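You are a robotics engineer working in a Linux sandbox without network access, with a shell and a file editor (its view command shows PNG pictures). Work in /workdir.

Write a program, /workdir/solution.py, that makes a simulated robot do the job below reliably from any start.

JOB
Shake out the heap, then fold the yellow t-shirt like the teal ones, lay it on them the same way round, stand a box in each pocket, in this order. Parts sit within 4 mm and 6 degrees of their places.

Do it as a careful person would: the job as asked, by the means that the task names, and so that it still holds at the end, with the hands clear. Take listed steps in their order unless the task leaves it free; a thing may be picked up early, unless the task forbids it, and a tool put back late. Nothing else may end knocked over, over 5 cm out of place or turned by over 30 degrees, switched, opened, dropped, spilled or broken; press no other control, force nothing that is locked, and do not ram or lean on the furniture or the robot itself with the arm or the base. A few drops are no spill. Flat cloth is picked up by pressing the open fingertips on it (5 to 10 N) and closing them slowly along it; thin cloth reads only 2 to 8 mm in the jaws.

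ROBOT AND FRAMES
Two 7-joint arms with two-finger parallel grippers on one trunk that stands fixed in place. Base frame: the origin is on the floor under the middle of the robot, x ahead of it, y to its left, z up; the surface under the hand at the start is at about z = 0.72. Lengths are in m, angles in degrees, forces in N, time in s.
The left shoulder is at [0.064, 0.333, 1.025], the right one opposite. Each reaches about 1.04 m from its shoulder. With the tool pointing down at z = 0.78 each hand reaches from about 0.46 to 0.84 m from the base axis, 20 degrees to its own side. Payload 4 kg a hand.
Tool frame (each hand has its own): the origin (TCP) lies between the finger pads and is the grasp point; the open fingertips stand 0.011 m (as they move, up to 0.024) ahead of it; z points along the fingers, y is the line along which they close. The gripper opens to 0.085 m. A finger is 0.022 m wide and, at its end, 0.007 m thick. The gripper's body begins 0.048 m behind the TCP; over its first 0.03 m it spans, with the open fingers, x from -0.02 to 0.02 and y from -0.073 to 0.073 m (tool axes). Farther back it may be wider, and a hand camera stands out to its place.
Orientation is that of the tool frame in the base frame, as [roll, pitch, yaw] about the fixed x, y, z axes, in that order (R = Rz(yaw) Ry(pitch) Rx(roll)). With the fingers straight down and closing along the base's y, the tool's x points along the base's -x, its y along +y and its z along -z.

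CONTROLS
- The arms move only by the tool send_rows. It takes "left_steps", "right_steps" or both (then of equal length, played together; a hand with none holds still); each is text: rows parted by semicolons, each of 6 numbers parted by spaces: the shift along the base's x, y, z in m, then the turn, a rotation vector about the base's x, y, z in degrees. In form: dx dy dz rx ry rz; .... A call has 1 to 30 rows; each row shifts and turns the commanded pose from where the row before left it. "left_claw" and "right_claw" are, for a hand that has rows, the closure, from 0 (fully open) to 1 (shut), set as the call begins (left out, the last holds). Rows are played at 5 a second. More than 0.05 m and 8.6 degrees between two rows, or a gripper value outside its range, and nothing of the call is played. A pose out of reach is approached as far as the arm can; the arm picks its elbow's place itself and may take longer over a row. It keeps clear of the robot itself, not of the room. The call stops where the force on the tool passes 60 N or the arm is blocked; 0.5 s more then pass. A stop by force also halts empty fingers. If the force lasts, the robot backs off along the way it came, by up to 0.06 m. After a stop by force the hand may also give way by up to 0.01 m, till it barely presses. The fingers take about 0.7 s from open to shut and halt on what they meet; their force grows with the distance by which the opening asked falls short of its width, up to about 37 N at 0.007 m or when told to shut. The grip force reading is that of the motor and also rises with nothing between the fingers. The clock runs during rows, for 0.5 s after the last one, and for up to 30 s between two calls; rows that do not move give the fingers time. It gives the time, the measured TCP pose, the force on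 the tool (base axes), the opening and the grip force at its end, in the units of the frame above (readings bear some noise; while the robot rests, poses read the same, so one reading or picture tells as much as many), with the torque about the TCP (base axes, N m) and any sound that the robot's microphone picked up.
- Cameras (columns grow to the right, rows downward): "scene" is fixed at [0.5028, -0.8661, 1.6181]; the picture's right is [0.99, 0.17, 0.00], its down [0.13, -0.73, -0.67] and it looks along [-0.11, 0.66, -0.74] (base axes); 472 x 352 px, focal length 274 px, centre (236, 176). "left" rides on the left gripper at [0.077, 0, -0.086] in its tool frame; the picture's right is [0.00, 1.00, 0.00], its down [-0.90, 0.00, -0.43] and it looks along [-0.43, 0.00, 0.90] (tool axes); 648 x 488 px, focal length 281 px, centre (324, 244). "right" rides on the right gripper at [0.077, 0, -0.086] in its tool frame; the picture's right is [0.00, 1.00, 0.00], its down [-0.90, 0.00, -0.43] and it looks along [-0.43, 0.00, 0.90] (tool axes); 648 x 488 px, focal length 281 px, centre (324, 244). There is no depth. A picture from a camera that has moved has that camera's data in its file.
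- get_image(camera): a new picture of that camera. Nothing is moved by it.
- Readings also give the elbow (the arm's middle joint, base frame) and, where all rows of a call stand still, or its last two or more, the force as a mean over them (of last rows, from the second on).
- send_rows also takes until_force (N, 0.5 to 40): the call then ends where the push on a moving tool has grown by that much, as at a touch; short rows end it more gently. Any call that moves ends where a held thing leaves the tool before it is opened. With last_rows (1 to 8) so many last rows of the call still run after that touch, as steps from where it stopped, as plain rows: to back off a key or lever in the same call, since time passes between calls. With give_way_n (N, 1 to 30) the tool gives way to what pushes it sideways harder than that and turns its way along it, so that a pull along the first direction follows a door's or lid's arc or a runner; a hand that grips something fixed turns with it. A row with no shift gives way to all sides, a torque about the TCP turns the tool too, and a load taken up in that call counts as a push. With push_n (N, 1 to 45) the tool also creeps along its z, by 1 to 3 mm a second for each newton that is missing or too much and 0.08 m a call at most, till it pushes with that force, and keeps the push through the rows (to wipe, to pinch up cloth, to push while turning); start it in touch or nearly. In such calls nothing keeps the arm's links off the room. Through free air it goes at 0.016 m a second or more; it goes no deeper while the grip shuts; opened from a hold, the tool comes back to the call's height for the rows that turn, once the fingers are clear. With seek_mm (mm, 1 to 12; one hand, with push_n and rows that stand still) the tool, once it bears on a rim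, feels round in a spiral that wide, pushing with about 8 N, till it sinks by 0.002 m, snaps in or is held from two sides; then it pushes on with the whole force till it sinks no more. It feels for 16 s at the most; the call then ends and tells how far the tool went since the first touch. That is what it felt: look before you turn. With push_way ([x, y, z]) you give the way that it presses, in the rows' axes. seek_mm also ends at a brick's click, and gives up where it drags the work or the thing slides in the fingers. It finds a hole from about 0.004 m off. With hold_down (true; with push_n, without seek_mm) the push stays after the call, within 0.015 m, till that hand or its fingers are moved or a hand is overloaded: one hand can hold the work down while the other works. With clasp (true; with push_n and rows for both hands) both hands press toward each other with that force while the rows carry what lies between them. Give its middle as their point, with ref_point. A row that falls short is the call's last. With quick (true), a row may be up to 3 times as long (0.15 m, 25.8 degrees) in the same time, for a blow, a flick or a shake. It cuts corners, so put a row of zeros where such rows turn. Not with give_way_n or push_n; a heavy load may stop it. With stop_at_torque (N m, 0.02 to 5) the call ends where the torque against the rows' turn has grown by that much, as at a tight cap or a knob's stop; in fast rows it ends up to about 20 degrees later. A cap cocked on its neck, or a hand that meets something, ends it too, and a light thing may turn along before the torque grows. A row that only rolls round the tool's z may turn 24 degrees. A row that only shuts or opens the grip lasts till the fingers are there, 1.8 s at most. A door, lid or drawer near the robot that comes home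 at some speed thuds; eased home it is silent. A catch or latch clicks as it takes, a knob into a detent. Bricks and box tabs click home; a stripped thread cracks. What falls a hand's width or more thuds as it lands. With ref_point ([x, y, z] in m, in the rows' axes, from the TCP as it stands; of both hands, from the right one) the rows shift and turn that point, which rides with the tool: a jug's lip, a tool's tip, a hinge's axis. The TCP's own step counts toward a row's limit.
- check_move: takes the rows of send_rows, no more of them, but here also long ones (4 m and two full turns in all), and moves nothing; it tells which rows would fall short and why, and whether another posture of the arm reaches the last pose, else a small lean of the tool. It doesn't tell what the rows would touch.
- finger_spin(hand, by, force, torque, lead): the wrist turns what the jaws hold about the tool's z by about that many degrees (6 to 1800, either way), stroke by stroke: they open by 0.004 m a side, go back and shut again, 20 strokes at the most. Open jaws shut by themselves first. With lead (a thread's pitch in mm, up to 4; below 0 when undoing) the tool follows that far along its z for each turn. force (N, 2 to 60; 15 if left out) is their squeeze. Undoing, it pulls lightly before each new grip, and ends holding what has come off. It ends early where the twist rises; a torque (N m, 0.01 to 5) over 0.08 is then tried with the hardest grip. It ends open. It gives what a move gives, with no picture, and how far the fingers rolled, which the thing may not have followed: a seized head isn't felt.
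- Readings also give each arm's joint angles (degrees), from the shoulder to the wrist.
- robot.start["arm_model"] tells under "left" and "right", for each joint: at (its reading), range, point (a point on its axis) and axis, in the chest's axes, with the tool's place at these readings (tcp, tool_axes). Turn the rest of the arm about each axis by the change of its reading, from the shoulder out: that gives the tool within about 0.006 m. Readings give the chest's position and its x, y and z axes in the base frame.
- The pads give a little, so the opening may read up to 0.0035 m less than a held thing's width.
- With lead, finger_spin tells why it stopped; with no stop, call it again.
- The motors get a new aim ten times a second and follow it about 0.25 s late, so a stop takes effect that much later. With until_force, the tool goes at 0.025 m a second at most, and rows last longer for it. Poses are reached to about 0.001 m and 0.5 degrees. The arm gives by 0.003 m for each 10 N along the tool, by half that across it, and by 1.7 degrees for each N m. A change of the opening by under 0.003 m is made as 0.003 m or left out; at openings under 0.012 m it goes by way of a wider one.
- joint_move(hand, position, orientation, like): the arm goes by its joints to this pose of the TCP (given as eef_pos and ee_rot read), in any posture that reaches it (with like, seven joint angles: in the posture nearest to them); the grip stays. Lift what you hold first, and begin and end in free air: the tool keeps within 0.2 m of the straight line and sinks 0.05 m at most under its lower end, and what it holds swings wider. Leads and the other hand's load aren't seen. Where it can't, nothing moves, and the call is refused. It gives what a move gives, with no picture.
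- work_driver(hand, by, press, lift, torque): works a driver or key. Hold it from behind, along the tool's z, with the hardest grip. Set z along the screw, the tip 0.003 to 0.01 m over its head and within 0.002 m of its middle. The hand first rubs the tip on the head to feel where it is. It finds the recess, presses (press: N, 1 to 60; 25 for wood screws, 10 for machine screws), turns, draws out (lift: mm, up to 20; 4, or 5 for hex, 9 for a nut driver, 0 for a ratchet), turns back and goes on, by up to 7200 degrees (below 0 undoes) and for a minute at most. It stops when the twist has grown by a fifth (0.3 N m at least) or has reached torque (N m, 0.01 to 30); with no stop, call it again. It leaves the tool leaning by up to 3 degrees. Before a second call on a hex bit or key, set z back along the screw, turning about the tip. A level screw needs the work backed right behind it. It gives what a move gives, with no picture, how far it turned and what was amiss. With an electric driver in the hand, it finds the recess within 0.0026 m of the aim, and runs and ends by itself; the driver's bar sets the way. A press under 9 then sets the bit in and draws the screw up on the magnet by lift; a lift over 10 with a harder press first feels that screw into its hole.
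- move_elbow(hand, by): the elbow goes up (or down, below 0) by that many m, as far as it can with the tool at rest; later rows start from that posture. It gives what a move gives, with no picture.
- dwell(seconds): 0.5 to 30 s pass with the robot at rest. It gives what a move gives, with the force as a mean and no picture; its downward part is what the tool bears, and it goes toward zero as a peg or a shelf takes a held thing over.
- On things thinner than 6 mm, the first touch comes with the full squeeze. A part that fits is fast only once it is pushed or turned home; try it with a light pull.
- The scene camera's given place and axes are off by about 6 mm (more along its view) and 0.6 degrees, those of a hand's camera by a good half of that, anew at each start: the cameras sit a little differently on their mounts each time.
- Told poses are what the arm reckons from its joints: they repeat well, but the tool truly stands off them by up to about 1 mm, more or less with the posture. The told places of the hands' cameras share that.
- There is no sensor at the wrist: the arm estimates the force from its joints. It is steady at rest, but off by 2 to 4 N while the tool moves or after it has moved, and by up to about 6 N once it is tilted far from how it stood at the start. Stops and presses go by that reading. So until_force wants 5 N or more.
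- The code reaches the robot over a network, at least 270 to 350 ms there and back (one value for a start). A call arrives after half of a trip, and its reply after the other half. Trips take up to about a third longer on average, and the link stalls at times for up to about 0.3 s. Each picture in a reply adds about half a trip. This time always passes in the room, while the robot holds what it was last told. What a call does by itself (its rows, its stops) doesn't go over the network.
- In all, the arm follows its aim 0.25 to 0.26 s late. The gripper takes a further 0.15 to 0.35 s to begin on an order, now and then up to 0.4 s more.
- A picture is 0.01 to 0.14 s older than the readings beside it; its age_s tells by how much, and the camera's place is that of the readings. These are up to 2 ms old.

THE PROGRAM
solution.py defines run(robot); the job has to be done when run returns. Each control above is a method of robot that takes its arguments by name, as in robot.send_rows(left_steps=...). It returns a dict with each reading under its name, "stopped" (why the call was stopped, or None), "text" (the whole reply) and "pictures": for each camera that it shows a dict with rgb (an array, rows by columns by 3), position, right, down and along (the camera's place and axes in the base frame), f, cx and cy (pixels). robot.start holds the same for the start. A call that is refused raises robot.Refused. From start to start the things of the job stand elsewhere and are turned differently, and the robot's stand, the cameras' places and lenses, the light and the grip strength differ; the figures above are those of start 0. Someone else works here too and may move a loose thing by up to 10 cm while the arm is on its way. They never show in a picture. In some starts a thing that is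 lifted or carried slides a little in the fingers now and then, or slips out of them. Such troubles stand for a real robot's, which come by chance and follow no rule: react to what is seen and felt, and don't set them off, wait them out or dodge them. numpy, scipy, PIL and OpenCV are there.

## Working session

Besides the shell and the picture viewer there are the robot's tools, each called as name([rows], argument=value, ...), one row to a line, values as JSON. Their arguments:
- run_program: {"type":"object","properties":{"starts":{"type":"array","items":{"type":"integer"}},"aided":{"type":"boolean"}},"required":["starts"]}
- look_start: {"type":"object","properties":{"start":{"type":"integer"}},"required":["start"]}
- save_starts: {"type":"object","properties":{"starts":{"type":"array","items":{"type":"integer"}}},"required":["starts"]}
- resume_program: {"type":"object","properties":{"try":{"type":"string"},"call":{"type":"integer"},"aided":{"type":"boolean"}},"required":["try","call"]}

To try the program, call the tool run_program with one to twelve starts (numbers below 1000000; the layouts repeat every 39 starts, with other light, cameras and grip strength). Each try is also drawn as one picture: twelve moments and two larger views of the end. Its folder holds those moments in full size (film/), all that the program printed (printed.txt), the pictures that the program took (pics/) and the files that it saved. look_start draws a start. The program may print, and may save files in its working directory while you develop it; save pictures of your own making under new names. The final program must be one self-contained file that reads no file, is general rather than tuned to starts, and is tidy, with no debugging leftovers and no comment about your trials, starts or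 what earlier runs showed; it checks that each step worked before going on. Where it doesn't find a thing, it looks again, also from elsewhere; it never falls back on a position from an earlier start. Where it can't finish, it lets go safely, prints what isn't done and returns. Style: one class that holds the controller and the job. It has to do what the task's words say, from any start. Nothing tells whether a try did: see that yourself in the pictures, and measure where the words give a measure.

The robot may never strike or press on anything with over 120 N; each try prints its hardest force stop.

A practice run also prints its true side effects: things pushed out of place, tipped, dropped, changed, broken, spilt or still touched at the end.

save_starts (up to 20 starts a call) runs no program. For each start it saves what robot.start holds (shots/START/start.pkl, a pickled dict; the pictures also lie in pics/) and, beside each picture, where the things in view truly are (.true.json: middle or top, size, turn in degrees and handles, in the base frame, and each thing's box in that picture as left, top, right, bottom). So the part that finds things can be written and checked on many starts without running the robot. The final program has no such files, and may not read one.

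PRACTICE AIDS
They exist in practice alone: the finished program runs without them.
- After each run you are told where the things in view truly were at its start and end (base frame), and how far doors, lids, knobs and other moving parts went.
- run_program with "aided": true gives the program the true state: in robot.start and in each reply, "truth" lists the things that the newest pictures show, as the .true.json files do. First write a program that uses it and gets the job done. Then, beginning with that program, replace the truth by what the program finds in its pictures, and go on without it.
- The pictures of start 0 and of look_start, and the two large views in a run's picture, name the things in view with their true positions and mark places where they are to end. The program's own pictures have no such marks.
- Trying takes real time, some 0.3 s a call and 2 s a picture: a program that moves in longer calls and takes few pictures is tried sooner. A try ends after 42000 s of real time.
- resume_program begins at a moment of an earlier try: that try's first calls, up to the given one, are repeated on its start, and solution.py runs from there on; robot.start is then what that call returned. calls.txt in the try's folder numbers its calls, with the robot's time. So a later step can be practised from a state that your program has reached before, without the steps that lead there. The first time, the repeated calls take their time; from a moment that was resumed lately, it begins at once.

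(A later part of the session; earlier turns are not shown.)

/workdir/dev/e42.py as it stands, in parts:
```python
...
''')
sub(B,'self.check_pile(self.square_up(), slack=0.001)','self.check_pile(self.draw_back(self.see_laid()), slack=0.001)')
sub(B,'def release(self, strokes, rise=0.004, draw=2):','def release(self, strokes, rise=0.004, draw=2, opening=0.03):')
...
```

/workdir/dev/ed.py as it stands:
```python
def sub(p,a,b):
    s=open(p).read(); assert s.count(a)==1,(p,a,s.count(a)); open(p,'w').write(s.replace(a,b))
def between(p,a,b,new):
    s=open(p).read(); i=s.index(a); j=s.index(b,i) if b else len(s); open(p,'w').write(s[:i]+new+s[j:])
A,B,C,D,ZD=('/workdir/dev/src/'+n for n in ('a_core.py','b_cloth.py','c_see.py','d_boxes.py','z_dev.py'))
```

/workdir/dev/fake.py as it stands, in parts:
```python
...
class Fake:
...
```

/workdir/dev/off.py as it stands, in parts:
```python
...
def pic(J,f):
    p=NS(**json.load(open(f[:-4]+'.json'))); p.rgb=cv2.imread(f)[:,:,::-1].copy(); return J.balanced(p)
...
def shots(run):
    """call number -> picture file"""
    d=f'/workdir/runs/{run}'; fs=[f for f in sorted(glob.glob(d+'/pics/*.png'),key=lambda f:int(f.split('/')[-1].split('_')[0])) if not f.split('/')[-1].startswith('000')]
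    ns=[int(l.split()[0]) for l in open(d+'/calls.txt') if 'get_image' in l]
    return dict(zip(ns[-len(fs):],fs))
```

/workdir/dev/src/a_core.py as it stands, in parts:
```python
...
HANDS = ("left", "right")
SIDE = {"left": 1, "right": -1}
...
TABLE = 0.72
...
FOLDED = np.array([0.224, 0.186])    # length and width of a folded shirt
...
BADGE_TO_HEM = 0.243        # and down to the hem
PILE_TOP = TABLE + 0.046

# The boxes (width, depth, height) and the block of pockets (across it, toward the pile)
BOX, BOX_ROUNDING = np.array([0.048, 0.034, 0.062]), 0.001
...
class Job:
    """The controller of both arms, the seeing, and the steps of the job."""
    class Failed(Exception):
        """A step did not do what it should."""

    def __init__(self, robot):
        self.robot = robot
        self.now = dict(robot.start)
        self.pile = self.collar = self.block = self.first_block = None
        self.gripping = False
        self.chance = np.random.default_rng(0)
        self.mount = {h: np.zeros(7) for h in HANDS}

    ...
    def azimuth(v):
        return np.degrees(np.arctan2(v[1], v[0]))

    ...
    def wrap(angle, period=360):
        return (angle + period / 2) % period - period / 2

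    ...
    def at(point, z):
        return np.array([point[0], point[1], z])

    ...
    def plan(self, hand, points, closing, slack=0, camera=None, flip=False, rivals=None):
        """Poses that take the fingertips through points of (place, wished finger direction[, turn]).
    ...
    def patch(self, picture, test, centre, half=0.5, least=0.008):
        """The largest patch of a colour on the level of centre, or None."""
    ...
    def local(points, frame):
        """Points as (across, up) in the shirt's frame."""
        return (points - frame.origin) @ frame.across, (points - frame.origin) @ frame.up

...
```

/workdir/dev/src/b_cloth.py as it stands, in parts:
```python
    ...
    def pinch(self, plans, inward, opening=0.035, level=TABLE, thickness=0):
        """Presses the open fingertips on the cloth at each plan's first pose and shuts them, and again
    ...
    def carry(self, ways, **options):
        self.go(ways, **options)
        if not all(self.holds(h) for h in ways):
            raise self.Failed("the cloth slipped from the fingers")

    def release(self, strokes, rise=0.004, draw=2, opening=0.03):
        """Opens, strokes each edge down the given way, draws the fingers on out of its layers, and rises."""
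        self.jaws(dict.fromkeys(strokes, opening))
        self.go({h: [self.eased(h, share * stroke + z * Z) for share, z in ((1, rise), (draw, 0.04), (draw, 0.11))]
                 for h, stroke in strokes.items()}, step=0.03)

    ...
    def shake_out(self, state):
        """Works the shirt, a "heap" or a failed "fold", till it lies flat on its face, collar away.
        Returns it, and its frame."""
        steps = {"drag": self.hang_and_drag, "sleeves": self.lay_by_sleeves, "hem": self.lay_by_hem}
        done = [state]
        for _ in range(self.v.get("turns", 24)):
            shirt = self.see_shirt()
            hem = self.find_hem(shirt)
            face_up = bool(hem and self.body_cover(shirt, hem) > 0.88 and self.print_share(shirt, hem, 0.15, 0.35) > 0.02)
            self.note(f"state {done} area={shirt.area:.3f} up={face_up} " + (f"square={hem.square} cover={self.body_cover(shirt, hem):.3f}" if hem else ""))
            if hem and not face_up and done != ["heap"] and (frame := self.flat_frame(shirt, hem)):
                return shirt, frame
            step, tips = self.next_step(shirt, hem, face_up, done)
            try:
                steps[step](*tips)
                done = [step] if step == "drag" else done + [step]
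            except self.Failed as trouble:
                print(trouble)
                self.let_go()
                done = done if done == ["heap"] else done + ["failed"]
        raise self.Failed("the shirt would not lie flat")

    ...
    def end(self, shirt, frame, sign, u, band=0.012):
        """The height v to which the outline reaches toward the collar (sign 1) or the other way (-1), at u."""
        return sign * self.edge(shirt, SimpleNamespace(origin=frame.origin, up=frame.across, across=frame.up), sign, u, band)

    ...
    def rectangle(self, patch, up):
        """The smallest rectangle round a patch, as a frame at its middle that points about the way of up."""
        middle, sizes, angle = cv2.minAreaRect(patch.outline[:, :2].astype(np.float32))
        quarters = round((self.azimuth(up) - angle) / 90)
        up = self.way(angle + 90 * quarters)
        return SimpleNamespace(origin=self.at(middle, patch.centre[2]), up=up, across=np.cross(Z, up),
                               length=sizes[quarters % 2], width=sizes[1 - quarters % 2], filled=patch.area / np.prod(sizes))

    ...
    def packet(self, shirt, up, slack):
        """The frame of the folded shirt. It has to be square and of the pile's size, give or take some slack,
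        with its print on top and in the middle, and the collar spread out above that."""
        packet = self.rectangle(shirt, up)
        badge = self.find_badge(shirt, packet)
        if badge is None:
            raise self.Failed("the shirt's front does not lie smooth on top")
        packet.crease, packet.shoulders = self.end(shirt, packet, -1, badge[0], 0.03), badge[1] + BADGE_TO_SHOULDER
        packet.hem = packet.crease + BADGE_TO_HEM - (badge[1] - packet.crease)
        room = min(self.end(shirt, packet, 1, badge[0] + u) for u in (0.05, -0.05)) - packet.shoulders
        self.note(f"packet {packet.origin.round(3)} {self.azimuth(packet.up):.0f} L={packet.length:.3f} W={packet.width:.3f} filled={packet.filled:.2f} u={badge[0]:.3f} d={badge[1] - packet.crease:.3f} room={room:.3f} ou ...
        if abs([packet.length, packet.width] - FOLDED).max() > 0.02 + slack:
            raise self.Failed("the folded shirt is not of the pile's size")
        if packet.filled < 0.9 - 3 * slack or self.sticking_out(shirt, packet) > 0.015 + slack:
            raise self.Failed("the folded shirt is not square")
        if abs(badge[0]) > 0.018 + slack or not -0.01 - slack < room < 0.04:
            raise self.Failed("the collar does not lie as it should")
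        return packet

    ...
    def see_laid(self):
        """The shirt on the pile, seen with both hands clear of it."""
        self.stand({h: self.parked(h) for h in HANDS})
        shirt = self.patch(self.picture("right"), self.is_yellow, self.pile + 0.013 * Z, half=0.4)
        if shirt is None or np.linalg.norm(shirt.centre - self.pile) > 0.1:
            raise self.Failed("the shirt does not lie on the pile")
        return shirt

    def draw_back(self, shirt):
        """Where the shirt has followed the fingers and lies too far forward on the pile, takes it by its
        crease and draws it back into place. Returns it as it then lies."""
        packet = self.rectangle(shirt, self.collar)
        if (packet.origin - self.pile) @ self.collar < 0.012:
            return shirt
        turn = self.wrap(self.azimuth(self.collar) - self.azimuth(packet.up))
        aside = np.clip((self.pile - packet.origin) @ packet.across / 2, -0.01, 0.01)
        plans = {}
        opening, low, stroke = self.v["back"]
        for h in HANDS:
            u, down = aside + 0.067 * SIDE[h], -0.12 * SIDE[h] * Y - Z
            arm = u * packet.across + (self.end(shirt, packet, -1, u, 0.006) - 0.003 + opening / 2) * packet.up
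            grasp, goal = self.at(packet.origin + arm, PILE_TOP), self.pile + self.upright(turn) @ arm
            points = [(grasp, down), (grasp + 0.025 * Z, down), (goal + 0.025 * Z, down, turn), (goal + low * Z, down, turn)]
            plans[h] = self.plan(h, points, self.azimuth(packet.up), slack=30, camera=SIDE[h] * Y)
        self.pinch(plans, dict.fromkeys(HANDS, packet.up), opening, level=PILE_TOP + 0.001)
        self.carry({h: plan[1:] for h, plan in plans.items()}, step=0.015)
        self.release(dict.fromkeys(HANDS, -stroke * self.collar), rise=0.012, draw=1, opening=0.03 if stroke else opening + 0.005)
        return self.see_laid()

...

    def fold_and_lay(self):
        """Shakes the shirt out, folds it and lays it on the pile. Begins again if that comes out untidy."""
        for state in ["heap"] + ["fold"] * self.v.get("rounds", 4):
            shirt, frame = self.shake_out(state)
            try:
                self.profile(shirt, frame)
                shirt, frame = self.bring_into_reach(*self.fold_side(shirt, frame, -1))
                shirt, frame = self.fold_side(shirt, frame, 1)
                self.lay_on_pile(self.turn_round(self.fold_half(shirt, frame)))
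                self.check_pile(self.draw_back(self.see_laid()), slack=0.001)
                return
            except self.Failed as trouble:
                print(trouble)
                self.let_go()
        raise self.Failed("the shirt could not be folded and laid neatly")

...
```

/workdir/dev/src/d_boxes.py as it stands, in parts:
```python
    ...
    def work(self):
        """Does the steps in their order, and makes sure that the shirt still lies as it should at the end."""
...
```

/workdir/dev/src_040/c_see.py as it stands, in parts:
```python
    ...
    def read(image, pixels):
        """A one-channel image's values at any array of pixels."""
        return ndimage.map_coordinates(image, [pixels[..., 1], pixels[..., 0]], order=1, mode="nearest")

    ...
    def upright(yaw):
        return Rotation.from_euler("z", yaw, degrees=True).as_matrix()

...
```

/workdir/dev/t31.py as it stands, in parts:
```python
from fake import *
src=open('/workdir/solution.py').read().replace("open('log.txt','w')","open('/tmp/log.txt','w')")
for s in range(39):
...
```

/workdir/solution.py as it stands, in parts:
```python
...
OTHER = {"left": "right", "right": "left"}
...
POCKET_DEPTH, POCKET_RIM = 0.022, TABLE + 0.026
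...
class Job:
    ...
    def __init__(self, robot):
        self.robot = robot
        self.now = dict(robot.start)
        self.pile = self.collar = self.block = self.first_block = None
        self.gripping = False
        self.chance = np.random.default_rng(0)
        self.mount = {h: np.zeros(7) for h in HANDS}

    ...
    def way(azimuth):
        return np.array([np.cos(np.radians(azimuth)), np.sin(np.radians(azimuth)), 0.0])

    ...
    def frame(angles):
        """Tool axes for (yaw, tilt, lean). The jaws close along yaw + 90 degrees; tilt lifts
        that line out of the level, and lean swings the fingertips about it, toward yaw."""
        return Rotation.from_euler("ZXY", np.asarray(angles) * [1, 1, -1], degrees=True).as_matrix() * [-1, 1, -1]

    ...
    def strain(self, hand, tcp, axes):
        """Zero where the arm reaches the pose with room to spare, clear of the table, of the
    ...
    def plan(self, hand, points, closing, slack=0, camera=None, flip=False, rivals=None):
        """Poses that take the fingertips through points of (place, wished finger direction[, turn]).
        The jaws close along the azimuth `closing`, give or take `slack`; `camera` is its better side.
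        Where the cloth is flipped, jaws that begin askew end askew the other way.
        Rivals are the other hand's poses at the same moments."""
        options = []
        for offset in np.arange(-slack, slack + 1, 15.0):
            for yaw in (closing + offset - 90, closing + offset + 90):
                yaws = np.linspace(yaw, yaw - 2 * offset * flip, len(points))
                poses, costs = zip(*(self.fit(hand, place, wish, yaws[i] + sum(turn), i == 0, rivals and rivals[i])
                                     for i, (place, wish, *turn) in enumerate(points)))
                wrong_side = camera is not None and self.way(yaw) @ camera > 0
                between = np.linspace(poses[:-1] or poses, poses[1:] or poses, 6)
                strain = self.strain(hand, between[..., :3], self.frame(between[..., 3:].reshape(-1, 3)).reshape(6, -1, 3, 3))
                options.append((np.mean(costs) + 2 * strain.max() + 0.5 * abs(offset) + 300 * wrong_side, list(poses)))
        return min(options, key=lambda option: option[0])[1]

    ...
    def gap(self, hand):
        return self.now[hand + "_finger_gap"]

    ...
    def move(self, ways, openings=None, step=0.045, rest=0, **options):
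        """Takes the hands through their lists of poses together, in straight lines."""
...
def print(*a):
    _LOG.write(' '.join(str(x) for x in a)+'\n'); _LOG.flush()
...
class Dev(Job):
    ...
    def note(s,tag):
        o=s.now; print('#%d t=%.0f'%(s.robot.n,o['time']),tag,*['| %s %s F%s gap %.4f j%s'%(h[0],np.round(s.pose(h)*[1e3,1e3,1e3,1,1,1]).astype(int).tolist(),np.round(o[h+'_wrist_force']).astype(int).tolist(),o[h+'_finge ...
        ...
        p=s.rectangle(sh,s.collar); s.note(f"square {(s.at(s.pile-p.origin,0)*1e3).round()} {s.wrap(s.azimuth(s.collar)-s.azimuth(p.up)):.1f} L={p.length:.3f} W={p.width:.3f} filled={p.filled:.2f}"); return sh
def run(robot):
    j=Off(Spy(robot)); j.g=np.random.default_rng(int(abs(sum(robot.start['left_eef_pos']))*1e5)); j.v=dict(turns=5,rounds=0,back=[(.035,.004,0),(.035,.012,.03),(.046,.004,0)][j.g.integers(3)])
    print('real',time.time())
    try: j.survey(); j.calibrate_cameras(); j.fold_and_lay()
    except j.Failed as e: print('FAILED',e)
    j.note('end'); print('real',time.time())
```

View /workdir/dev/a.png

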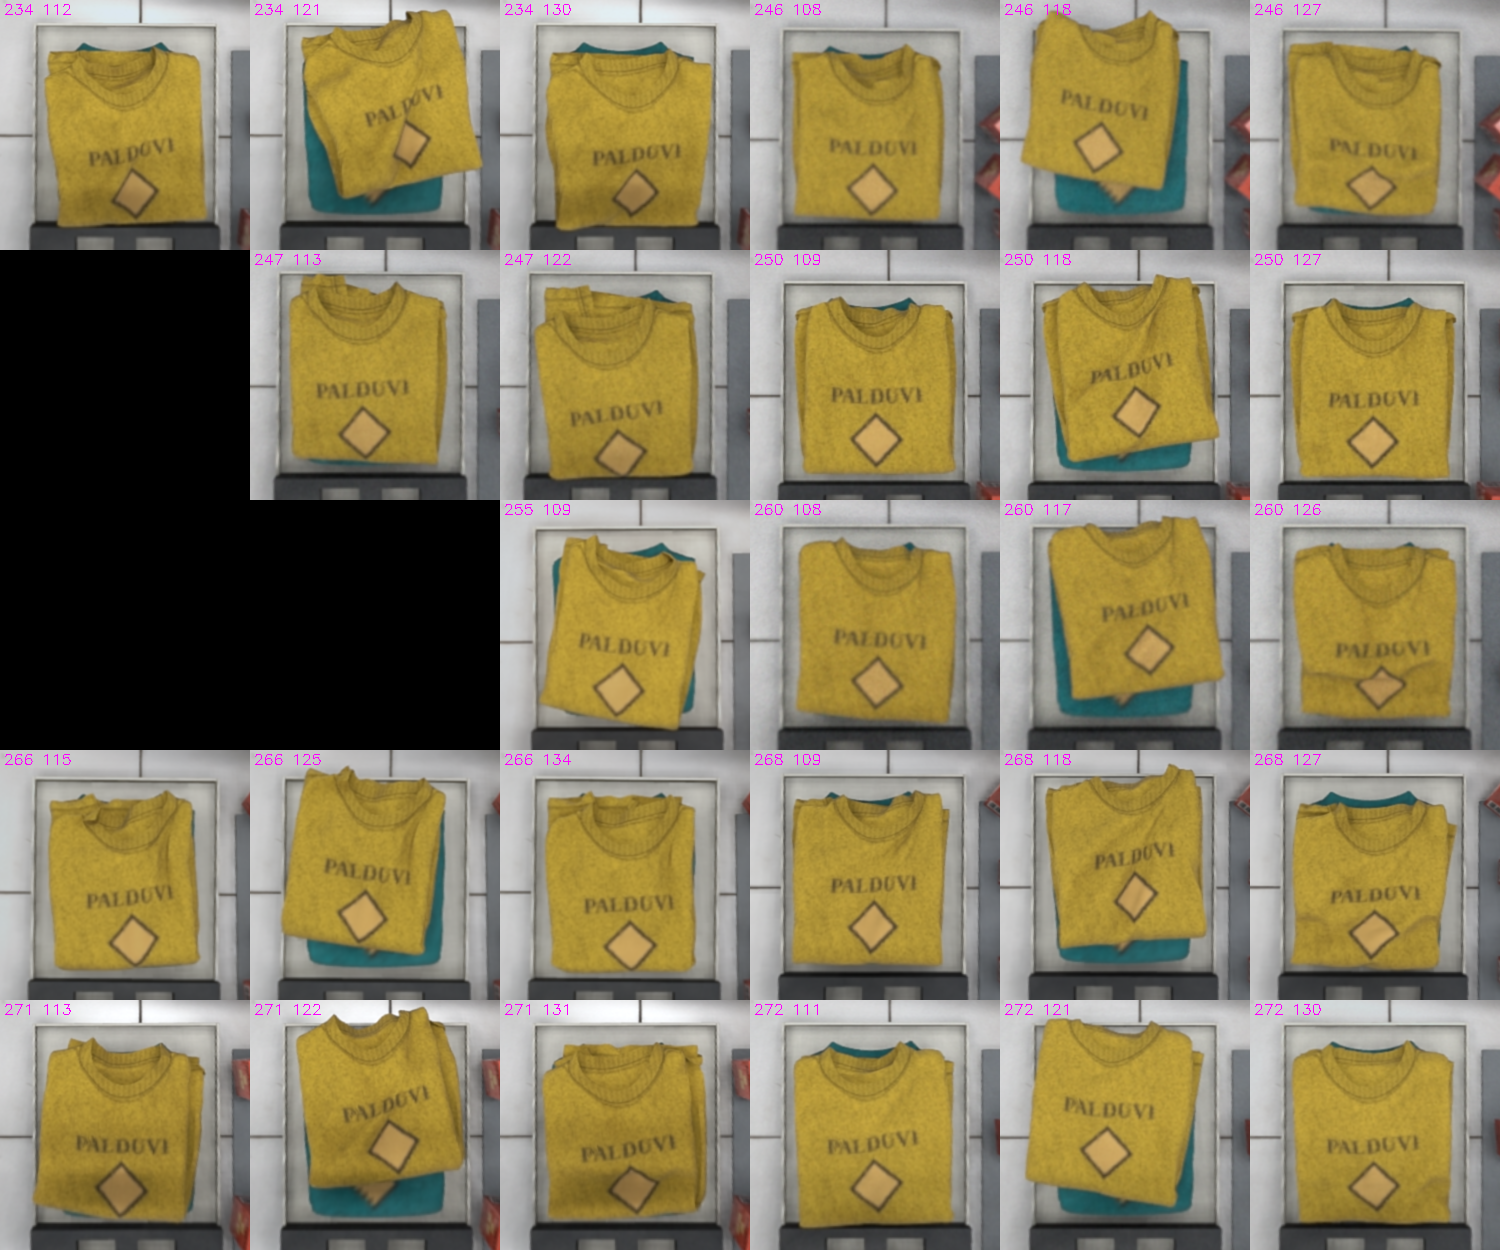

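```bash
cd /workdir/dev; grep -A12 " spin " ../runs/042_start255/log.txt | grep -E "press|pinched|laid|!!|packet" | cut -c1-230; for s in 243 258; do grep -E "state|^the|flat|!!|stretch" ../runs/042_start$s/log.txt | cut -c1-190; done; python3 st.py 042 243,258 0 5 230
```

```text
#97 t=276 packet [ 0.435 -0.134  0.733] -2 L=0.207 W=0.176 filled=0.94 u=-0.003 d=0.037 room=0.004 out=0.009
#100 t=283 press | l [517, -69, 749, -91, 0, 6] F[-1, 1, 8] gap 0.0485 j[22, -31, -106, 50] | r [502, -205, 748, 88, 0, 6] F[0, 2, 7] gap 0.0487 j[-16, 12, -115, 30]
#102 t=287 pinched | l [516, -69, 757, -92, 0, 6] F[1, -1, 2] gap 0.0067 j[22, -30, -107, 51] | r [502, -206, 758, 88, 0, 6] F[0, 2, 1] gap 0.0084 j[-18, 13, -116, 31]
#105 t=299 laid | l [545, -497, 800, -90, 45, 45] F[2, -3, 3] gap 0.0060 j[20, -30, -116, 4] | r [541, -648, 804, 90, -18, 6] F[0, 2, 1] gap 0.0079 j[-16, -9, -40, 36]
#28 t=76 state ['heap'] area=0.028 up=False 
#38 t=106 state ['drag'] area=0.056 up=False 
#43 t=125 stretch | l [282, 379, 1144, -90, 3, 0] F[-1, -1, -2] gap 0.0048 j[24, 7, -89, 92] | r [284, -79, 1144, 90, 0, 0] F[-1, 2, -1] gap 0.0044 j[17, 0, -137, 91]
#51 t=143 state ['drag', 'sleeves'] area=0.075 up=False 
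#56 t=163 stretch | l [282, 360, 1144, -90, 3, 0] F[1, -3, -1] gap 0.0048 j[28, 9, -98, 92] | r [284, -59, 1142, 120, 0, 0] F[-1, 4, 1] gap 0.0033 j[20, -2, -108, 91]
#64 t=181 state ['drag', 'sleeves', 'sleeves'] area=0.078 up=False 
#69 t=195 stretch | l [277, 295, 1214, -90, 18, 3] F[0, -3, 1] gap 0.0037 j[15, 14, -121, 93] | r [281, 2, 1215, 105, -9, 9] F[0, 3, -1] gap 0.0033 j[25, -3, -128, 90]
#76 t=213 state ['drag', 'sleeves', 'sleeves', 'hem'] area=0.132 up=False square=True cover=0.964
#76 t=213 flat lack=0.020 bent=0.032
#81 t=229 stretch | l [283, 354, 1144, -90, 3, 0] F[-1, -3, 0] gap 0.0044 j[40, 17, -114, 95] | r [283, -54, 1143, 90, 0, 0] F[-1, 2, -1] gap 0.0048 j[47, -4, -135, 92]
FAILED the shirt would not lie flat
#26 t=61 state ['heap'] area=0.028 up=False 
#36 t=94 state ['drag'] area=0.062 up=False 
#41 t=114 stretch | l [342, 308, 1143, -90, 0, 0] F[0, -1, 0] gap 0.0036 j[15, 1, -96, 92] | r [341, -170, 1143, 90, 0, 0] F[0, 1, 0] gap 0.0036 j[37, 0, -118, 92]
#49 t=133 state ['drag', 'sleeves'] area=0.107 up=False square=True cover=0.781
  #54 !! [] stopped in row 7 (left hand): the held thing left the tool; the commanded pose is now the  [31, -12, 10, 87, 1, 92, -110] [64, -2, 25, 79, 0, 91, -129]
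#54 t=152 stretch | l [336, 237, 1216, -90, 12, 6] F[0, 0, 1] gap 0.0000 j[10, 1, -110, 92] | r [339, -99, 1215, 90, -9, 9] F[1, -2, -1] gap 0.0044 j[25, 0, -129, 91]
  #55 !! [] stopped in row 1 (left hand): the held thing left the tool; the commanded pose is now the  [31, -12, 10, 87, 1, 92, -110] [65, -2, 25, 79, 0, 91, -129]
#61 t=168 state ['drag', 'sleeves', 'failed'] area=0.020 up=False 
#73 t=202 state ['drag'] area=0.038 up=False 
  #78 !! [] stopped in row 3 (left hand): the held thing left the tool; the commanded pose is now the  [19, 19, -14, 34, 2, 97, 17] [2, 17, 12, 79, -5, 74, 10]
the cloth slipped from the fingers
FAILED the shirt would not lie flat
```

View /workdir/dev/a.png

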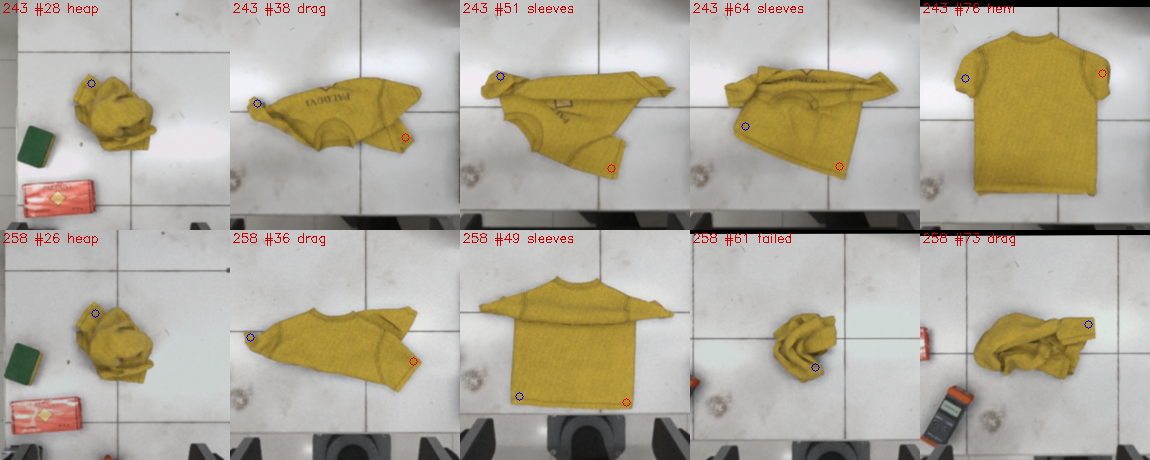

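```bash
cd /workdir/dev; cp -r src src_042; cat > e43.py <<'E'
from ed import *
between(B,'    def draw_back(self, shirt):','    def fold_and_lay(self):','''    def lies_square(self, shirt, slack):
        """Whether the shirt lies edge over edge on the pile, give or take some slack."""
        us, vs = self.local(shirt.outline, SimpleNamespace(origin=self.pile, up=self.collar, across=np.cross(Z, self.collar)))
        off = np.array([vs.max(), -vs.min(), us.max(), -us.min()]) - np.repeat(FOLDED, 2) / 2
        turn = self.wrap(self.azimuth(self.collar) - self.azimuth(self.rectangle(shirt, self.collar).up))
        self.note(f"on pile {(off * 1e3).round()} {turn:.1f}")
        return abs(off).max() < 0.02 + slack and off[2:].sum() < 0.023 + slack and abs(turn) < 7 + 500 * slack

    def draw_into_place(self, shirt):
        """Takes a shirt that lies askew on the pile by its crease, all layers together, and draws it square."""
        packet = self.rectangle(shirt, self.collar)
        turn = self.wrap(self.azimuth(self.collar) - self.azimuth(packet.up))
        aside = np.clip((self.pile - packet.origin) @ packet.across / 2, -0.01, 0.01)
        plans = {}
        for h in HANDS:
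            u, down = aside + 0.067 * SIDE[h], -0.12 * SIDE[h] * Y - Z
            arm = u * packet.across + (self.end(shirt, packet, -1, u, 0.006) + 0.0145) * packet.up
            grasp, goal = self.at(packet.origin + arm, PILE_TOP), self.pile + 0.004 * self.collar + self.upright(turn) @ arm
            points = [(grasp, down), (grasp + 0.025 * Z, down), (goal + 0.025 * Z, down, turn), (goal + 0.012 * Z, down, turn)]
            plans[h] = self.plan(h, points, self.azimuth(packet.up), slack=30, camera=SIDE[h] * Y)
        self.pinch(plans, dict.fromkeys(HANDS, packet.up), level=PILE_TOP + 0.001)
        self.carry({h: plan[1:] for h, plan in plans.items()}, step=0.015)
        self.release(dict.fromkeys(HANDS, -0.03 * self.collar), rise=0.012, draw=1)

    def square_up(self):
        """Puts the laid shirt right where it has followed the fingers. Returns it as it then lies."""
        for _ in range(2):
            shirt = self.see_laid()
            if self.lies_square(shirt, slack=-0.002):
                return shirt
            self.draw_into_place(shirt)
        return self.see_laid()

    def check_pile(self, shirt, slack):
        """The shirt has to lie neatly folded on the teal ones, edge over edge and the same way round."""
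        self.packet(shirt, self.collar, slack)
        if not self.lies_square(shirt, slack) or self.patch(shirt.picture, self.is_teal, self.pile, half=0.3):
            raise self.Failed("the shirt does not lie square on the pile")

''')
sub(B,'self.check_pile(self.draw_back(self.see_laid()), slack=0.001)','self.check_pile(self.square_up(), slack=0.001)')
sub(B,'np.linalg.norm(shirt.centre - self.pile) > 0.1:','np.linalg.norm(shirt.centre - self.pile) > 0.085:')
sub(B,'not -0.01 - slack < room < 0.04','not -0.011 - slack < room < 0.04')
sub(B,'''        for _ in range(self.v.get("turns", 24)):
''','''        while self.now["time"] < PATIENCE:
''')
sub(B,'["fold"] * self.v.get("rounds", 4)','["fold"] * 4')
sub(A,'PILE_TOP = TABLE + 0.046\n','PILE_TOP = TABLE + 0.046\nPATIENCE = 2000             # s, after which the shaking out is given up\n')
E
python3 e43.py; cat > final.py <<'E'
import re
s=''.join(open('/workdir/dev/src/'+p).read() for p in ('a_core.py','b_cloth.py','c_see.py','d_boxes.py'))
for name in ('profile','show'):
    s,n=re.subn(r'\n    def %s\(self[^\n]*\n(?:        [^\n]*\n)+'%name,'',s); assert n==1
s=re.sub(r'(?m)^ +(self\.(note|peek|held|report|profile|show)\(|print\("reset")[^\n]*\n','',s)
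s=s.rstrip()+'\n\n\ndef run(robot):\n    Job(robot).work()\n'
assert 'self.v[' not in s and 'self.v.' not in s
open('/workdir/solution.py','w').write(s); compile(s,'s','exec')
defs=set(re.findall(r'(?m)^    def (\w+)',s)); used=set(re.findall(r'self\.(\w+)',s))
print('unused',defs-used-{'__init__','work'},'undefined',used-defs); print([c for c in set(re.findall(r'\b[A-Z][A-Z_]+\b',s)) if len(re.findall(r'\b%s\b'%c,s))<2])
print(len(s.split('\n')),[(i+1,len(l)) for i,l in enumerate(s.split('\n')) if len(l)>130], re.findall(r'\n\n\n    .*',s))
E
python3 final.py; python3 -m pyflakes /workdir/solution.py 2>&1 | head -5; grep -n "print(" ../solution.py; grep -n -B3 -A3 "looking at pockets and boxes\|measuring pockets" ../solution.py; sed -n '/def shake_out/,/def let_go/p' ../solution.py
```

```text
unused set() undefined {'block', 'pile', 'Failed', 'mount', 'near', 'collar', 'robot', 'gripping', 'area', 'first_block', 'chance', 'now'}
['INTER_LINEAR', 'RETR_EXTERNAL', 'CHAIN_APPROX_NONE', 'ZXY', 'TM_CCOEFF_NORMED']
1572 [(209, 133), (717, 134), (1270, 134)] []
python3.13: No module named pyflakes
775:                print(trouble)
1030:                print(trouble)
1514:            print(trouble)
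1562:            print("done")
1564:            print(f"not done: {left_to_do} ({trouble})")
1031-                self.let_go()
1032-        raise self.Failed("the shirt could not be folded and laid neatly")
1033-
1034:    # ------------------------------------------------------------------ measuring pockets and boxes
1035-
1036-    @staticmethod
1037-    def read(image, pixels):
--
1196-            other += inside & ~orange & (self.read(picture.glare, pixels) < 0.5)
1197-        return (shown > 1) & (2 * red >= shown) & (other == 0)
1198-
1199:    # ------------------------------------------------------------------ looking at pockets and boxes
1200-
1201-    def calibrate(self, hand, block, spread, views):
1202-        """Finds how a camera sits on its hand, from differently turned pictures of the block, whose
    def shake_out(self, state):
        """Works the shirt, a "heap" or a failed "fold", till it lies flat on its face, collar away.
        Returns it, and its frame."""
        steps = {"drag": self.hang_and_drag, "sleeves": self.lay_by_sleeves, "hem": self.lay_by_hem}
        done = [state]
        while self.now["time"] < PATIENCE:
            shirt = self.see_shirt()
            hem = self.find_hem(shirt)
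            face_up = bool(hem and self.body_cover(shirt, hem) > 0.88 and self.print_share(shirt, hem, 0.15, 0.35) > 0.02)
            if hem and not face_up and done != ["heap"] and (frame := self.flat_frame(shirt, hem)):
                return shirt, frame
            step, tips = self.next_step(shirt, hem, face_up, done)
            try:
                steps[step](*tips)
                done = [step] if step == "drag" else done + [step]
            except self.Failed as trouble:
                print(trouble)
                self.let_go()
                done = done if done == ["heap"] else done + ["failed"]
        raise self.Failed("the shirt would not lie flat")

    def let_go(self):
```

```bash
cd /workdir/dev; python3 - <<'E'
from ed import *
sub(A,'''                strain = self.strain(hand, between[..., :3], self.frame(between[..., 3:].reshape(-1, 3)).reshape(6, -1, 3, 3))
''','''                strain = self.strain(hand, between[:, :3], self.frame(between[:, 3:]))
''')
sub(A,'between = np.linspace(poses[:-1] or poses, poses[1:] or poses, 6)','between = np.linspace(poses[:-1] or poses, poses[1:] or poses, 6).reshape(-1, 6)')
sub(A,'''        self.pile = self.collar = self.block = self.first_block = None
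''','''        self.pile = self.collar = None          # the middle of the pile's top, and the way its collars point
        self.area = self.near = None            # the middle of the clear table, and the x of its near side
        self.block = self.first_block = None    # the block of pockets as it lies, and as it was found
''')
E
python3 final.py | tail -1; awk 'length>130' ../solution.py
```

```text
1574 [(211, 133), (719, 134), (1272, 134)] []
            plans[h] = self.plan(h, points[h], closing, slack, SIDE[h] * Y if camera is None else camera, rivals=plans.get(OTHER[h]))
        return SimpleNamespace(place=shirt.outline[np.argmax(side * us + upward * vs - 9 * (vs < 0.22))], inward=-side * frame.across)
        things = [(self.at(self.block, 0) + 0.163 * axes[:, 1], (0.25, 0.39), POCKET_RIM), (self.pile, (0.21, 0.25), PILE_TOP + 0.04)]
```

```bash
cd /workdir/dev; python3 - <<'E'
from ed import *
sub(A,'''            plans[h] = self.plan(h, points[h], closing, slack, SIDE[h] * Y if camera is None else camera, rivals=plans.get(OTHER[h]))
''','''            side = SIDE[h] * Y if camera is None else camera
            plans[h] = self.plan(h, points[h], closing, slack, side, rivals=plans.get(OTHER[h]))
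''')
sub(B,'''        return SimpleNamespace(place=shirt.outline[np.argmax(side * us + upward * vs - 9 * (vs < 0.22))], inward=-side * frame.across)
''','''        place = shirt.outline[np.argmax(side * us + upward * vs - 9 * (vs < 0.22))]
        return SimpleNamespace(place=place, inward=-side * frame.across)
''')
sub(D,'''        things = [(self.at(self.block, 0) + 0.163 * axes[:, 1], (0.25, 0.39), POCKET_RIM), (self.pile, (0.21, 0.25), PILE_TOP + 0.04)]
''','''        things = [(self.at(self.block, 0) + 0.163 * axes[:, 1], (0.25, 0.39), POCKET_RIM),
                  (self.pile, (0.21, 0.25), PILE_TOP + 0.04)]
''')
E
python3 final.py | tail -1; cat > t34.py <<'E'
# the final file's pile steps on real pictures of run 042, with a fake robot
from fake import *
import re
m=types.ModuleType('m'); exec(compile(open('/workdir/solution.py').read(),'src','exec'),m.__dict__)
for s in (234,246,247,250,255,260,266,268,271,272):
    run=f'042_start{s}'; S=shots(run); L=open(f'/workdir/runs/{run}/log.txt').read(); ks=[int(k) for k in re.findall(r'#(\d+) pic right[^\n]*\n  TRUE',L)]
    x,y,a=map(float,re.findall(r' pile \[ *(\S+) +(\S+) +\S+\] (\S+) 0',L)[-1]); out=[]
    for first in range(min(2,len(ks))):
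        r=Fake(s%39); r.m=m; J=r.J=m.Job(r); J.pile=np.array([x,y,m.PILE_TOP]); J.collar=J.way(a); J.area=np.array([.53,y+.42,.72]); q=ks[first:]; n=[0]
        def picture(c): n[0]+=1; return pic(J,S[q.pop(0) if len(q)>1 else q[0]])
        J.picture=picture; J.stand=lambda ps:J.move({h:[p] for h,p in ps.items()},dict.fromkeys(ps,.085)); J.holds=lambda h:J.gap(h)<.02
        try: J.check_pile(J.square_up(),.001); out.append(f'ok/{n[0]}')
        except J.Failed as e: out.append(f'{e}/{n[0]}')
    print(s,out,len(r.bad))
E
python3 t34.py; cp -r src src_043; cp ../solution.py final_043.py
```

```text
1577 [] []
234 ['ok/1', 'ok/2'] 0
246 ['ok/1', 'ok/2'] 1
247 ['ok/1', 'ok/1'] 0
250 ['ok/1', 'ok/2'] 0
255 ['the shirt does not lie square on the pile/3'] 0
260 ['ok/1', "the shirt's front does not lie smooth on top/2"] 0
266 ['ok/1', 'ok/2'] 0
268 ['ok/1', "the folded shirt is not of the pile's size/3"] 1
271 ['ok/1', 'ok/2'] 0
272 ['ok/1', 'ok/2'] 0
```

```bash
cd /workdir/dev; sed -i 's/for s in (234.*/for s in (246,268):/; s/len(r.bad))/r.bad)/' t34.py; python3 t34.py; grep -n "bad" fake.py | cut -c1-260
```

```text
246 ['ok/1', 'ok/2'] [('', 'right', [0.52, -0.34, 1.02], 0.554, 74, 172)]
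268 ['ok/1', "the folded shirt is not of the pile's size/3"] [('', 'right', [0.53, -0.33, 1.0], 0.545, 71, 173)]
6:    def __init__(s,n): s.start={k:v for k,v in pickle.load(open(f'/workdir/shots/{n}/start.pkl','rb')).items() if k!='pictures'}; s.o=dict(s.start); s.o['stopped']=None; s.bad=[]; s.rows=0; s.tag=''
21:                if d>0.728 or d<0.245 or b>118 or abs(ro)>172: s.bad.append((s.tag,h,np.round(p,2).tolist(),round(float(d),3),int(b),int(ro)))
```

run_program(starts=[501,504,507,510,513,516,519,522,525,528,531,534])

```text
start 501: the program ran to its end; ended at 677 s after 307 calls; force stops 0; side effects: none; picture: runs/043_start501/film.png
truly, at the start (base frame, m): yellow t-shirt middle [0.776, 0.581, 0.752], its own corners (two of the hem, then the upper outer ends) [[0.8, 0.506, 0.721], [0.775, 0.574, 0.721], [0.86, 0.654, 0.721], [0.715, 0.509, 0.721]], the middle of its top edge [0.778, 0.669, 0.725], 21% lying open; wafer cube box middle [0.329, -0.441, 0.755], turned 54.0 degrees; wafer cube box middle [0.45, -0.437, 0.757], turned -90.0 degrees; wafer cube box middle [0.521, -0.408, 0.757], turned -93.0 degrees; wafer cube box middle [0.558, -0.479, 0.757], turned -158.0 degrees; wafer cube box middle [0.67, -0.444, 0.757], turned 147.0 degrees; folded teal t-shirt middle [0.567, -0.228, 0.755], turned -90.0 degrees; prize tray middle [0.51, -0.23, 0.733], turned -90.0 degrees; folded teal t-shirt middle [0.57, -0.232, 0.734], turned -90.0 degrees; cubes board middle [0.51, -0.437, 0.723], turned -90.0 degrees; near empty carton flap middle [0.829, -0.135, 1.004], turned to 212.0 degrees (shut 0.0, open 190.0); strawberry wafer multipack middle [0.851, -0.456, 0.977], turned 87.0 degrees
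truly, at the end (base frame, m): yellow t-shirt middle [0.556, -0.227, 0.777], its own corners (two of the hem, then the upper outer ends) [[0.656, -0.179, 0.779], [0.667, -0.27, 0.776], [0.561, -0.242, 0.774], [0.538, -0.156, 0.779]], the middle of its top edge [0.66, -0.233, 0.772], 28% lying open; wafer cube box middle [0.348, -0.151, 0.755], turned 92.0 degrees; wafer cube box middle [0.405, -0.191, 0.755], turned -89.0 degrees; wafer cube box middle [0.405, -0.269, 0.755], turned -89.0 degrees; wafer cube box middle [0.348, -0.23, 0.755], turned -90.0 degrees; wafer cube box middle [0.348, -0.31, 0.755], turned -89.0 degrees; barcode reader power key middle [0.38, 0.612, 0.763], slid to -0.0 (shut 0.0, open 0.002); barcode reader clear key middle [0.366, 0.588, 0.763], slid to -0.0 (shut 0.0, open 0.002); barcode reader middle [0.39, 0.59, 0.742], turned -30.0 degrees; near empty carton flap middle [0.829, -0.135, 1.004], turned to 212.0 degrees (shut 0.0, open 190.0); folded teal t-shirt middle [0.567, -0.228, 0.755], turned -90.0 degrees; folded teal t-shirt middle [0.571, -0.232, 0.734], turned -90.0 degrees; prize tray middle [0.51, -0.23, 0.733], turned -90.0 degrees; orange wafer pack middle [0.402, 0.788, 0.752], turned 3.0 degrees; chocolate wafer pack middle [0.4, 0.79, 0.731], turned -2.0 degrees; strawberry wafer pack middle [0.57, 0.735, 0.731], turned -86.0 degrees
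truly, parts that move: near empty carton flap turns from 0 (shut) to 190 (open) degrees: 212 at the start, 212 to 212 on the way, 212 at the end; left full carton flap turns from 0 (shut) to 190 (open) degrees: 243 at the start, 243 to 243 on the way, 243 at the end; barcode reader clear key slides from 0 (shut) to 2 (open) mm: -0 at the start, -0 to -0 on the way, -0 at the end; barcode reader power key slides from 0 (shut) to 2 (open) mm: -0 at the start, -0 to -0 on the way, -0 at the end; cardboard liner flap turns from 0 (shut) to 93 (open) degrees: 93 at the start, 93 to 93 on the way, 93 at the end
done

start 504: the program ran to its end; ended at 682 s after 316 calls; force stops 0; side effects: none; picture: runs/043_start504/film.png
truly, at the start (base frame, m): yellow t-shirt middle [0.746, 0.461, 0.752], its own corners (two of the hem, then the upper outer ends) [[0.744, 0.381, 0.721], [0.742, 0.454, 0.721], [0.848, 0.502, 0.721], [0.665, 0.412, 0.721]], the middle of its top edge [0.776, 0.543, 0.725], 20% lying open; wafer cube box middle [0.322, -0.52, 0.757], turned -91.0 degrees; wafer cube box middle [0.434, -0.525, 0.757], turned -160.0 degrees; wafer cube box middle [0.501, -0.583, 0.757], turned -171.0 degrees; wafer cube box middle [0.562, -0.537, 0.757], turned -92.0 degrees; wafer cube box middle [0.668, -0.515, 0.756], turned 54.0 degrees; folded teal t-shirt middle [0.567, -0.328, 0.755], turned -90.0 degrees; prize tray middle [0.51, -0.33, 0.733], turned -90.0 degrees; cubes board middle [0.49, -0.537, 0.723], turned -90.0 degrees; folded teal t-shirt middle [0.57, -0.332, 0.734], turned -90.0 degrees; left full carton flap middle [0.584, -0.855, 1.122], turned to 243.0 degrees (shut 0.0, open 190.0); strawberry wafer multipack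 middle [0.851, -0.556, 0.977], turned 87.0 degrees; near empty carton flap middle [0.829, -0.234, 1.004], turned to 212.0 degrees (shut 0.0, open 190.0)
truly, at the end (base frame, m): yellow t-shirt middle [0.557, -0.327, 0.778], its own corners (two of the hem, then the upper outer ends) [[0.666, -0.282, 0.782], [0.654, -0.351, 0.779], [0.544, -0.381, 0.779], [0.54, -0.277, 0.777]], the middle of its top edge [0.649, -0.339, 0.773], 26% lying open; wafer cube box middle [0.349, -0.25, 0.755], turned -90.0 degrees; wafer cube box middle [0.405, -0.29, 0.755], turned -90.0 degrees; wafer cube box middle [0.349, -0.33, 0.755], turned -90.0 degrees; wafer cube box middle [0.406, -0.37, 0.755], turned -91.0 degrees; wafer cube box middle [0.348, -0.41, 0.755], turned -91.0 degrees; barcode reader power key middle [0.38, 0.512, 0.763], slid to -0.0 (shut 0.0, open 0.002); barcode reader clear key middle [0.366, 0.488, 0.763], slid to -0.0 (shut 0.0, open 0.002); near empty carton flap middle [0.829, -0.234, 1.004], turned to 212.0 degrees (shut 0.0, open 190.0); barcode reader middle [0.39, 0.49, 0.742], turned -30.0 degrees; folded teal t-shirt middle [0.568, -0.328, 0.755], turned -90.0 degrees; orange wafer pack middle [0.402, 0.688, 0.752], turned 3.0 degrees; folded teal t-shirt middle [0.572, -0.332, 0.734], turned -90.0 degrees; prize tray middle [0.511, -0.33, 0.733], turned -90.0 degrees; chocolate wafer pack middle [0.4, 0.69, 0.731], turned -2.0 degrees; strawberry wafer pack middle [0.57, 0.635, 0.731], turned -86.0 degrees
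truly, parts that move: left full carton flap turns from 0 (shut) to 190 (open) degrees: 243 at the start, 243 to 243 on the way, 243 at the end; near empty carton flap turns from 0 (shut) to 190 (open) degrees: 212 at the start, 212 to 212 on the way, 212 at the end; barcode reader clear key slides from 0 (shut) to 2 (open) mm: -0 at the start, -0 to -0 on the way, -0 at the end; barcode reader power key slides from 0 (shut) to 2 (open) mm: -0 at the start, -0 to -0 on the way, -0 at the end; cardboard liner flap turns from 0 (shut) to 93 (open) degrees: 93 at the start, 93 to 93 on the way, 93 at the end
done

start 507: the program ran to its end; ended at 734 s after 334 calls; force stops 0; side effects: none; picture: runs/043_start507/film.png
truly, at the start (base frame, m): yellow t-shirt middle [0.706, 0.474, 0.752], its own corners (two of the hem, then the upper outer ends) [[0.708, 0.395, 0.721], [0.702, 0.467, 0.721], [0.806, 0.521, 0.721], [0.627, 0.421, 0.721]], the middle of its top edge [0.731, 0.558, 0.725], 21% lying open; wafer cube box middle [0.305, -0.511, 0.757], turned -38.0 degrees; wafer cube box middle [0.399, -0.571, 0.757], turned -81.0 degrees; wafer cube box middle [0.379, -0.502, 0.757], turned 174.0 degrees; wafer cube box middle [0.522, -0.525, 0.757], turned -92.0 degrees; wafer cube box middle [0.606, -0.588, 0.755], turned 49.0 degrees; left full carton flap middle [0.534, -0.855, 1.122], turned to 243.0 degrees (shut 0.0, open 190.0); cubes board middle [0.45, -0.525, 0.723], turned -90.0 degrees; folded teal t-shirt middle [0.517, -0.328, 0.755], turned -90.0 degrees; strawberry wafer multipack middle [0.801, -0.556, 0.977], turned 87.0 degrees; prize tray middle [0.46, -0.33, 0.733], turned -90.0 degrees; folded teal t-shirt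 middle [0.52, -0.332, 0.734], turned -90.0 degrees; pandan wafer multipack middle [0.801, -0.559, 0.889], turned 87.0 degrees
truly, at the end (base frame, m): yellow t-shirt middle [0.508, -0.328, 0.779], its own corners (two of the hem, then the upper outer ends) [[0.608, -0.284, 0.779], [0.604, -0.37, 0.776], [0.508, -0.287, 0.782], [0.496, -0.332, 0.774]], the middle of its top edge [0.609, -0.343, 0.773], 26% lying open; wafer cube box middle [0.298, -0.25, 0.755], turned -90.0 degrees; wafer cube box middle [0.297, -0.411, 0.755], turned -89.0 degrees; wafer cube box middle [0.354, -0.29, 0.755], turned 90.0 degrees; wafer cube box middle [0.297, -0.331, 0.755], turned -90.0 degrees; wafer cube box middle [0.354, -0.371, 0.755], turned 90.0 degrees; near empty carton flap middle [0.779, -0.235, 1.004], turned to 212.0 degrees (shut 0.0, open 190.0); barcode reader power key middle [0.33, 0.512, 0.763], slid to -0.0 (shut 0.0, open 0.002); barcode reader clear key middle [0.316, 0.488, 0.763], slid to -0.0 (shut 0.0, open 0.002); folded teal t-shirt middle [0.518, -0.329, 0.755], turned -90.0 degrees; barcode reader middle [0.34, 0.49, 0.742], turned -30.0 degrees; folded teal t-shirt middle [0.521, -0.332, 0.734], turned -90.0 degrees; orange wafer pack middle [0.352, 0.688, 0.752], turned 3.0 degrees; strawberry wafer pack middle [0.52, 0.635, 0.731], turned -86.0 degrees; chocolate wafer pack middle [0.35, 0.69, 0.731], turned -2.0 degrees; prize tray middle [0.461, -0.33, 0.733], turned -90.0 degrees
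truly, parts that move: left full carton flap turns from 0 (shut) to 190 (open) degrees: 243 at the start, 243 to 243 on the way, 243 at the end; near empty carton flap turns from 0 (shut) to 190 (open) degrees: 212 at the start, 212 to 212 on the way, 212 at the end; barcode reader clear key slides from 0 (shut) to 2 (open) mm: -0 at the start, -0 to -0 on the way, -0 at the end; barcode reader power key slides from 0 (shut) to 2 (open) mm: -0 at the start, -0 to -0 on the way, -0 at the end; cardboard liner flap turns from 0 (shut) to 93 (open) degrees: 93 at the start, 93 to 93 on the way, 93 at the end
done

start 510: the program ran to its end; ended at 775 s after 344 calls; force stops 0; side effects: none; picture: runs/043_start510/film.png
truly, at the start (base frame, m): yellow t-shirt middle [0.764, 0.536, 0.752], its own corners (two of the hem, then the upper outer ends) [[0.767, 0.456, 0.721], [0.761, 0.529, 0.721], [0.863, 0.584, 0.721], [0.686, 0.482, 0.721]], the middle of its top edge [0.788, 0.62, 0.725], 21% lying open; wafer cube box middle [0.338, -0.485, 0.757], turned 3.0 degrees; wafer cube box middle [0.446, -0.479, 0.757], turned -89.0 degrees; wafer cube box middle [0.508, -0.524, 0.757], turned 10.0 degrees; wafer cube box middle [0.619, -0.462, 0.757], turned 24.0 degrees; wafer cube box middle [0.653, -0.537, 0.755], turned -118.0 degrees; cubes board middle [0.506, -0.478, 0.723], turned -89.0 degrees; strawberry wafer multipack middle [0.851, -0.506, 0.977], turned 87.0 degrees; folded teal t-shirt middle [0.567, -0.278, 0.755], turned -90.0 degrees; pandan wafer multipack middle [0.851, -0.509, 0.889], turned 87.0 degrees; folded teal t-shirt middle [0.57, -0.282, 0.734], turned -90.0 degrees; left full carton flap middle [0.584,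 -0.805, 1.122], turned to 243.0 degrees (shut 0.0, open 190.0); prize tray middle [0.51, -0.28, 0.733], turned -90.0 degrees; strawberry wafer multipack middle [0.917, -0.508, 0.977], turned 87.0 degrees; strawberry wafer multipack middle [0.917, -0.515, 0.889], turned 87.0 degrees; pandan wafer multipack middle [0.838, -0.721, 0.889], turned 87.0 degrees
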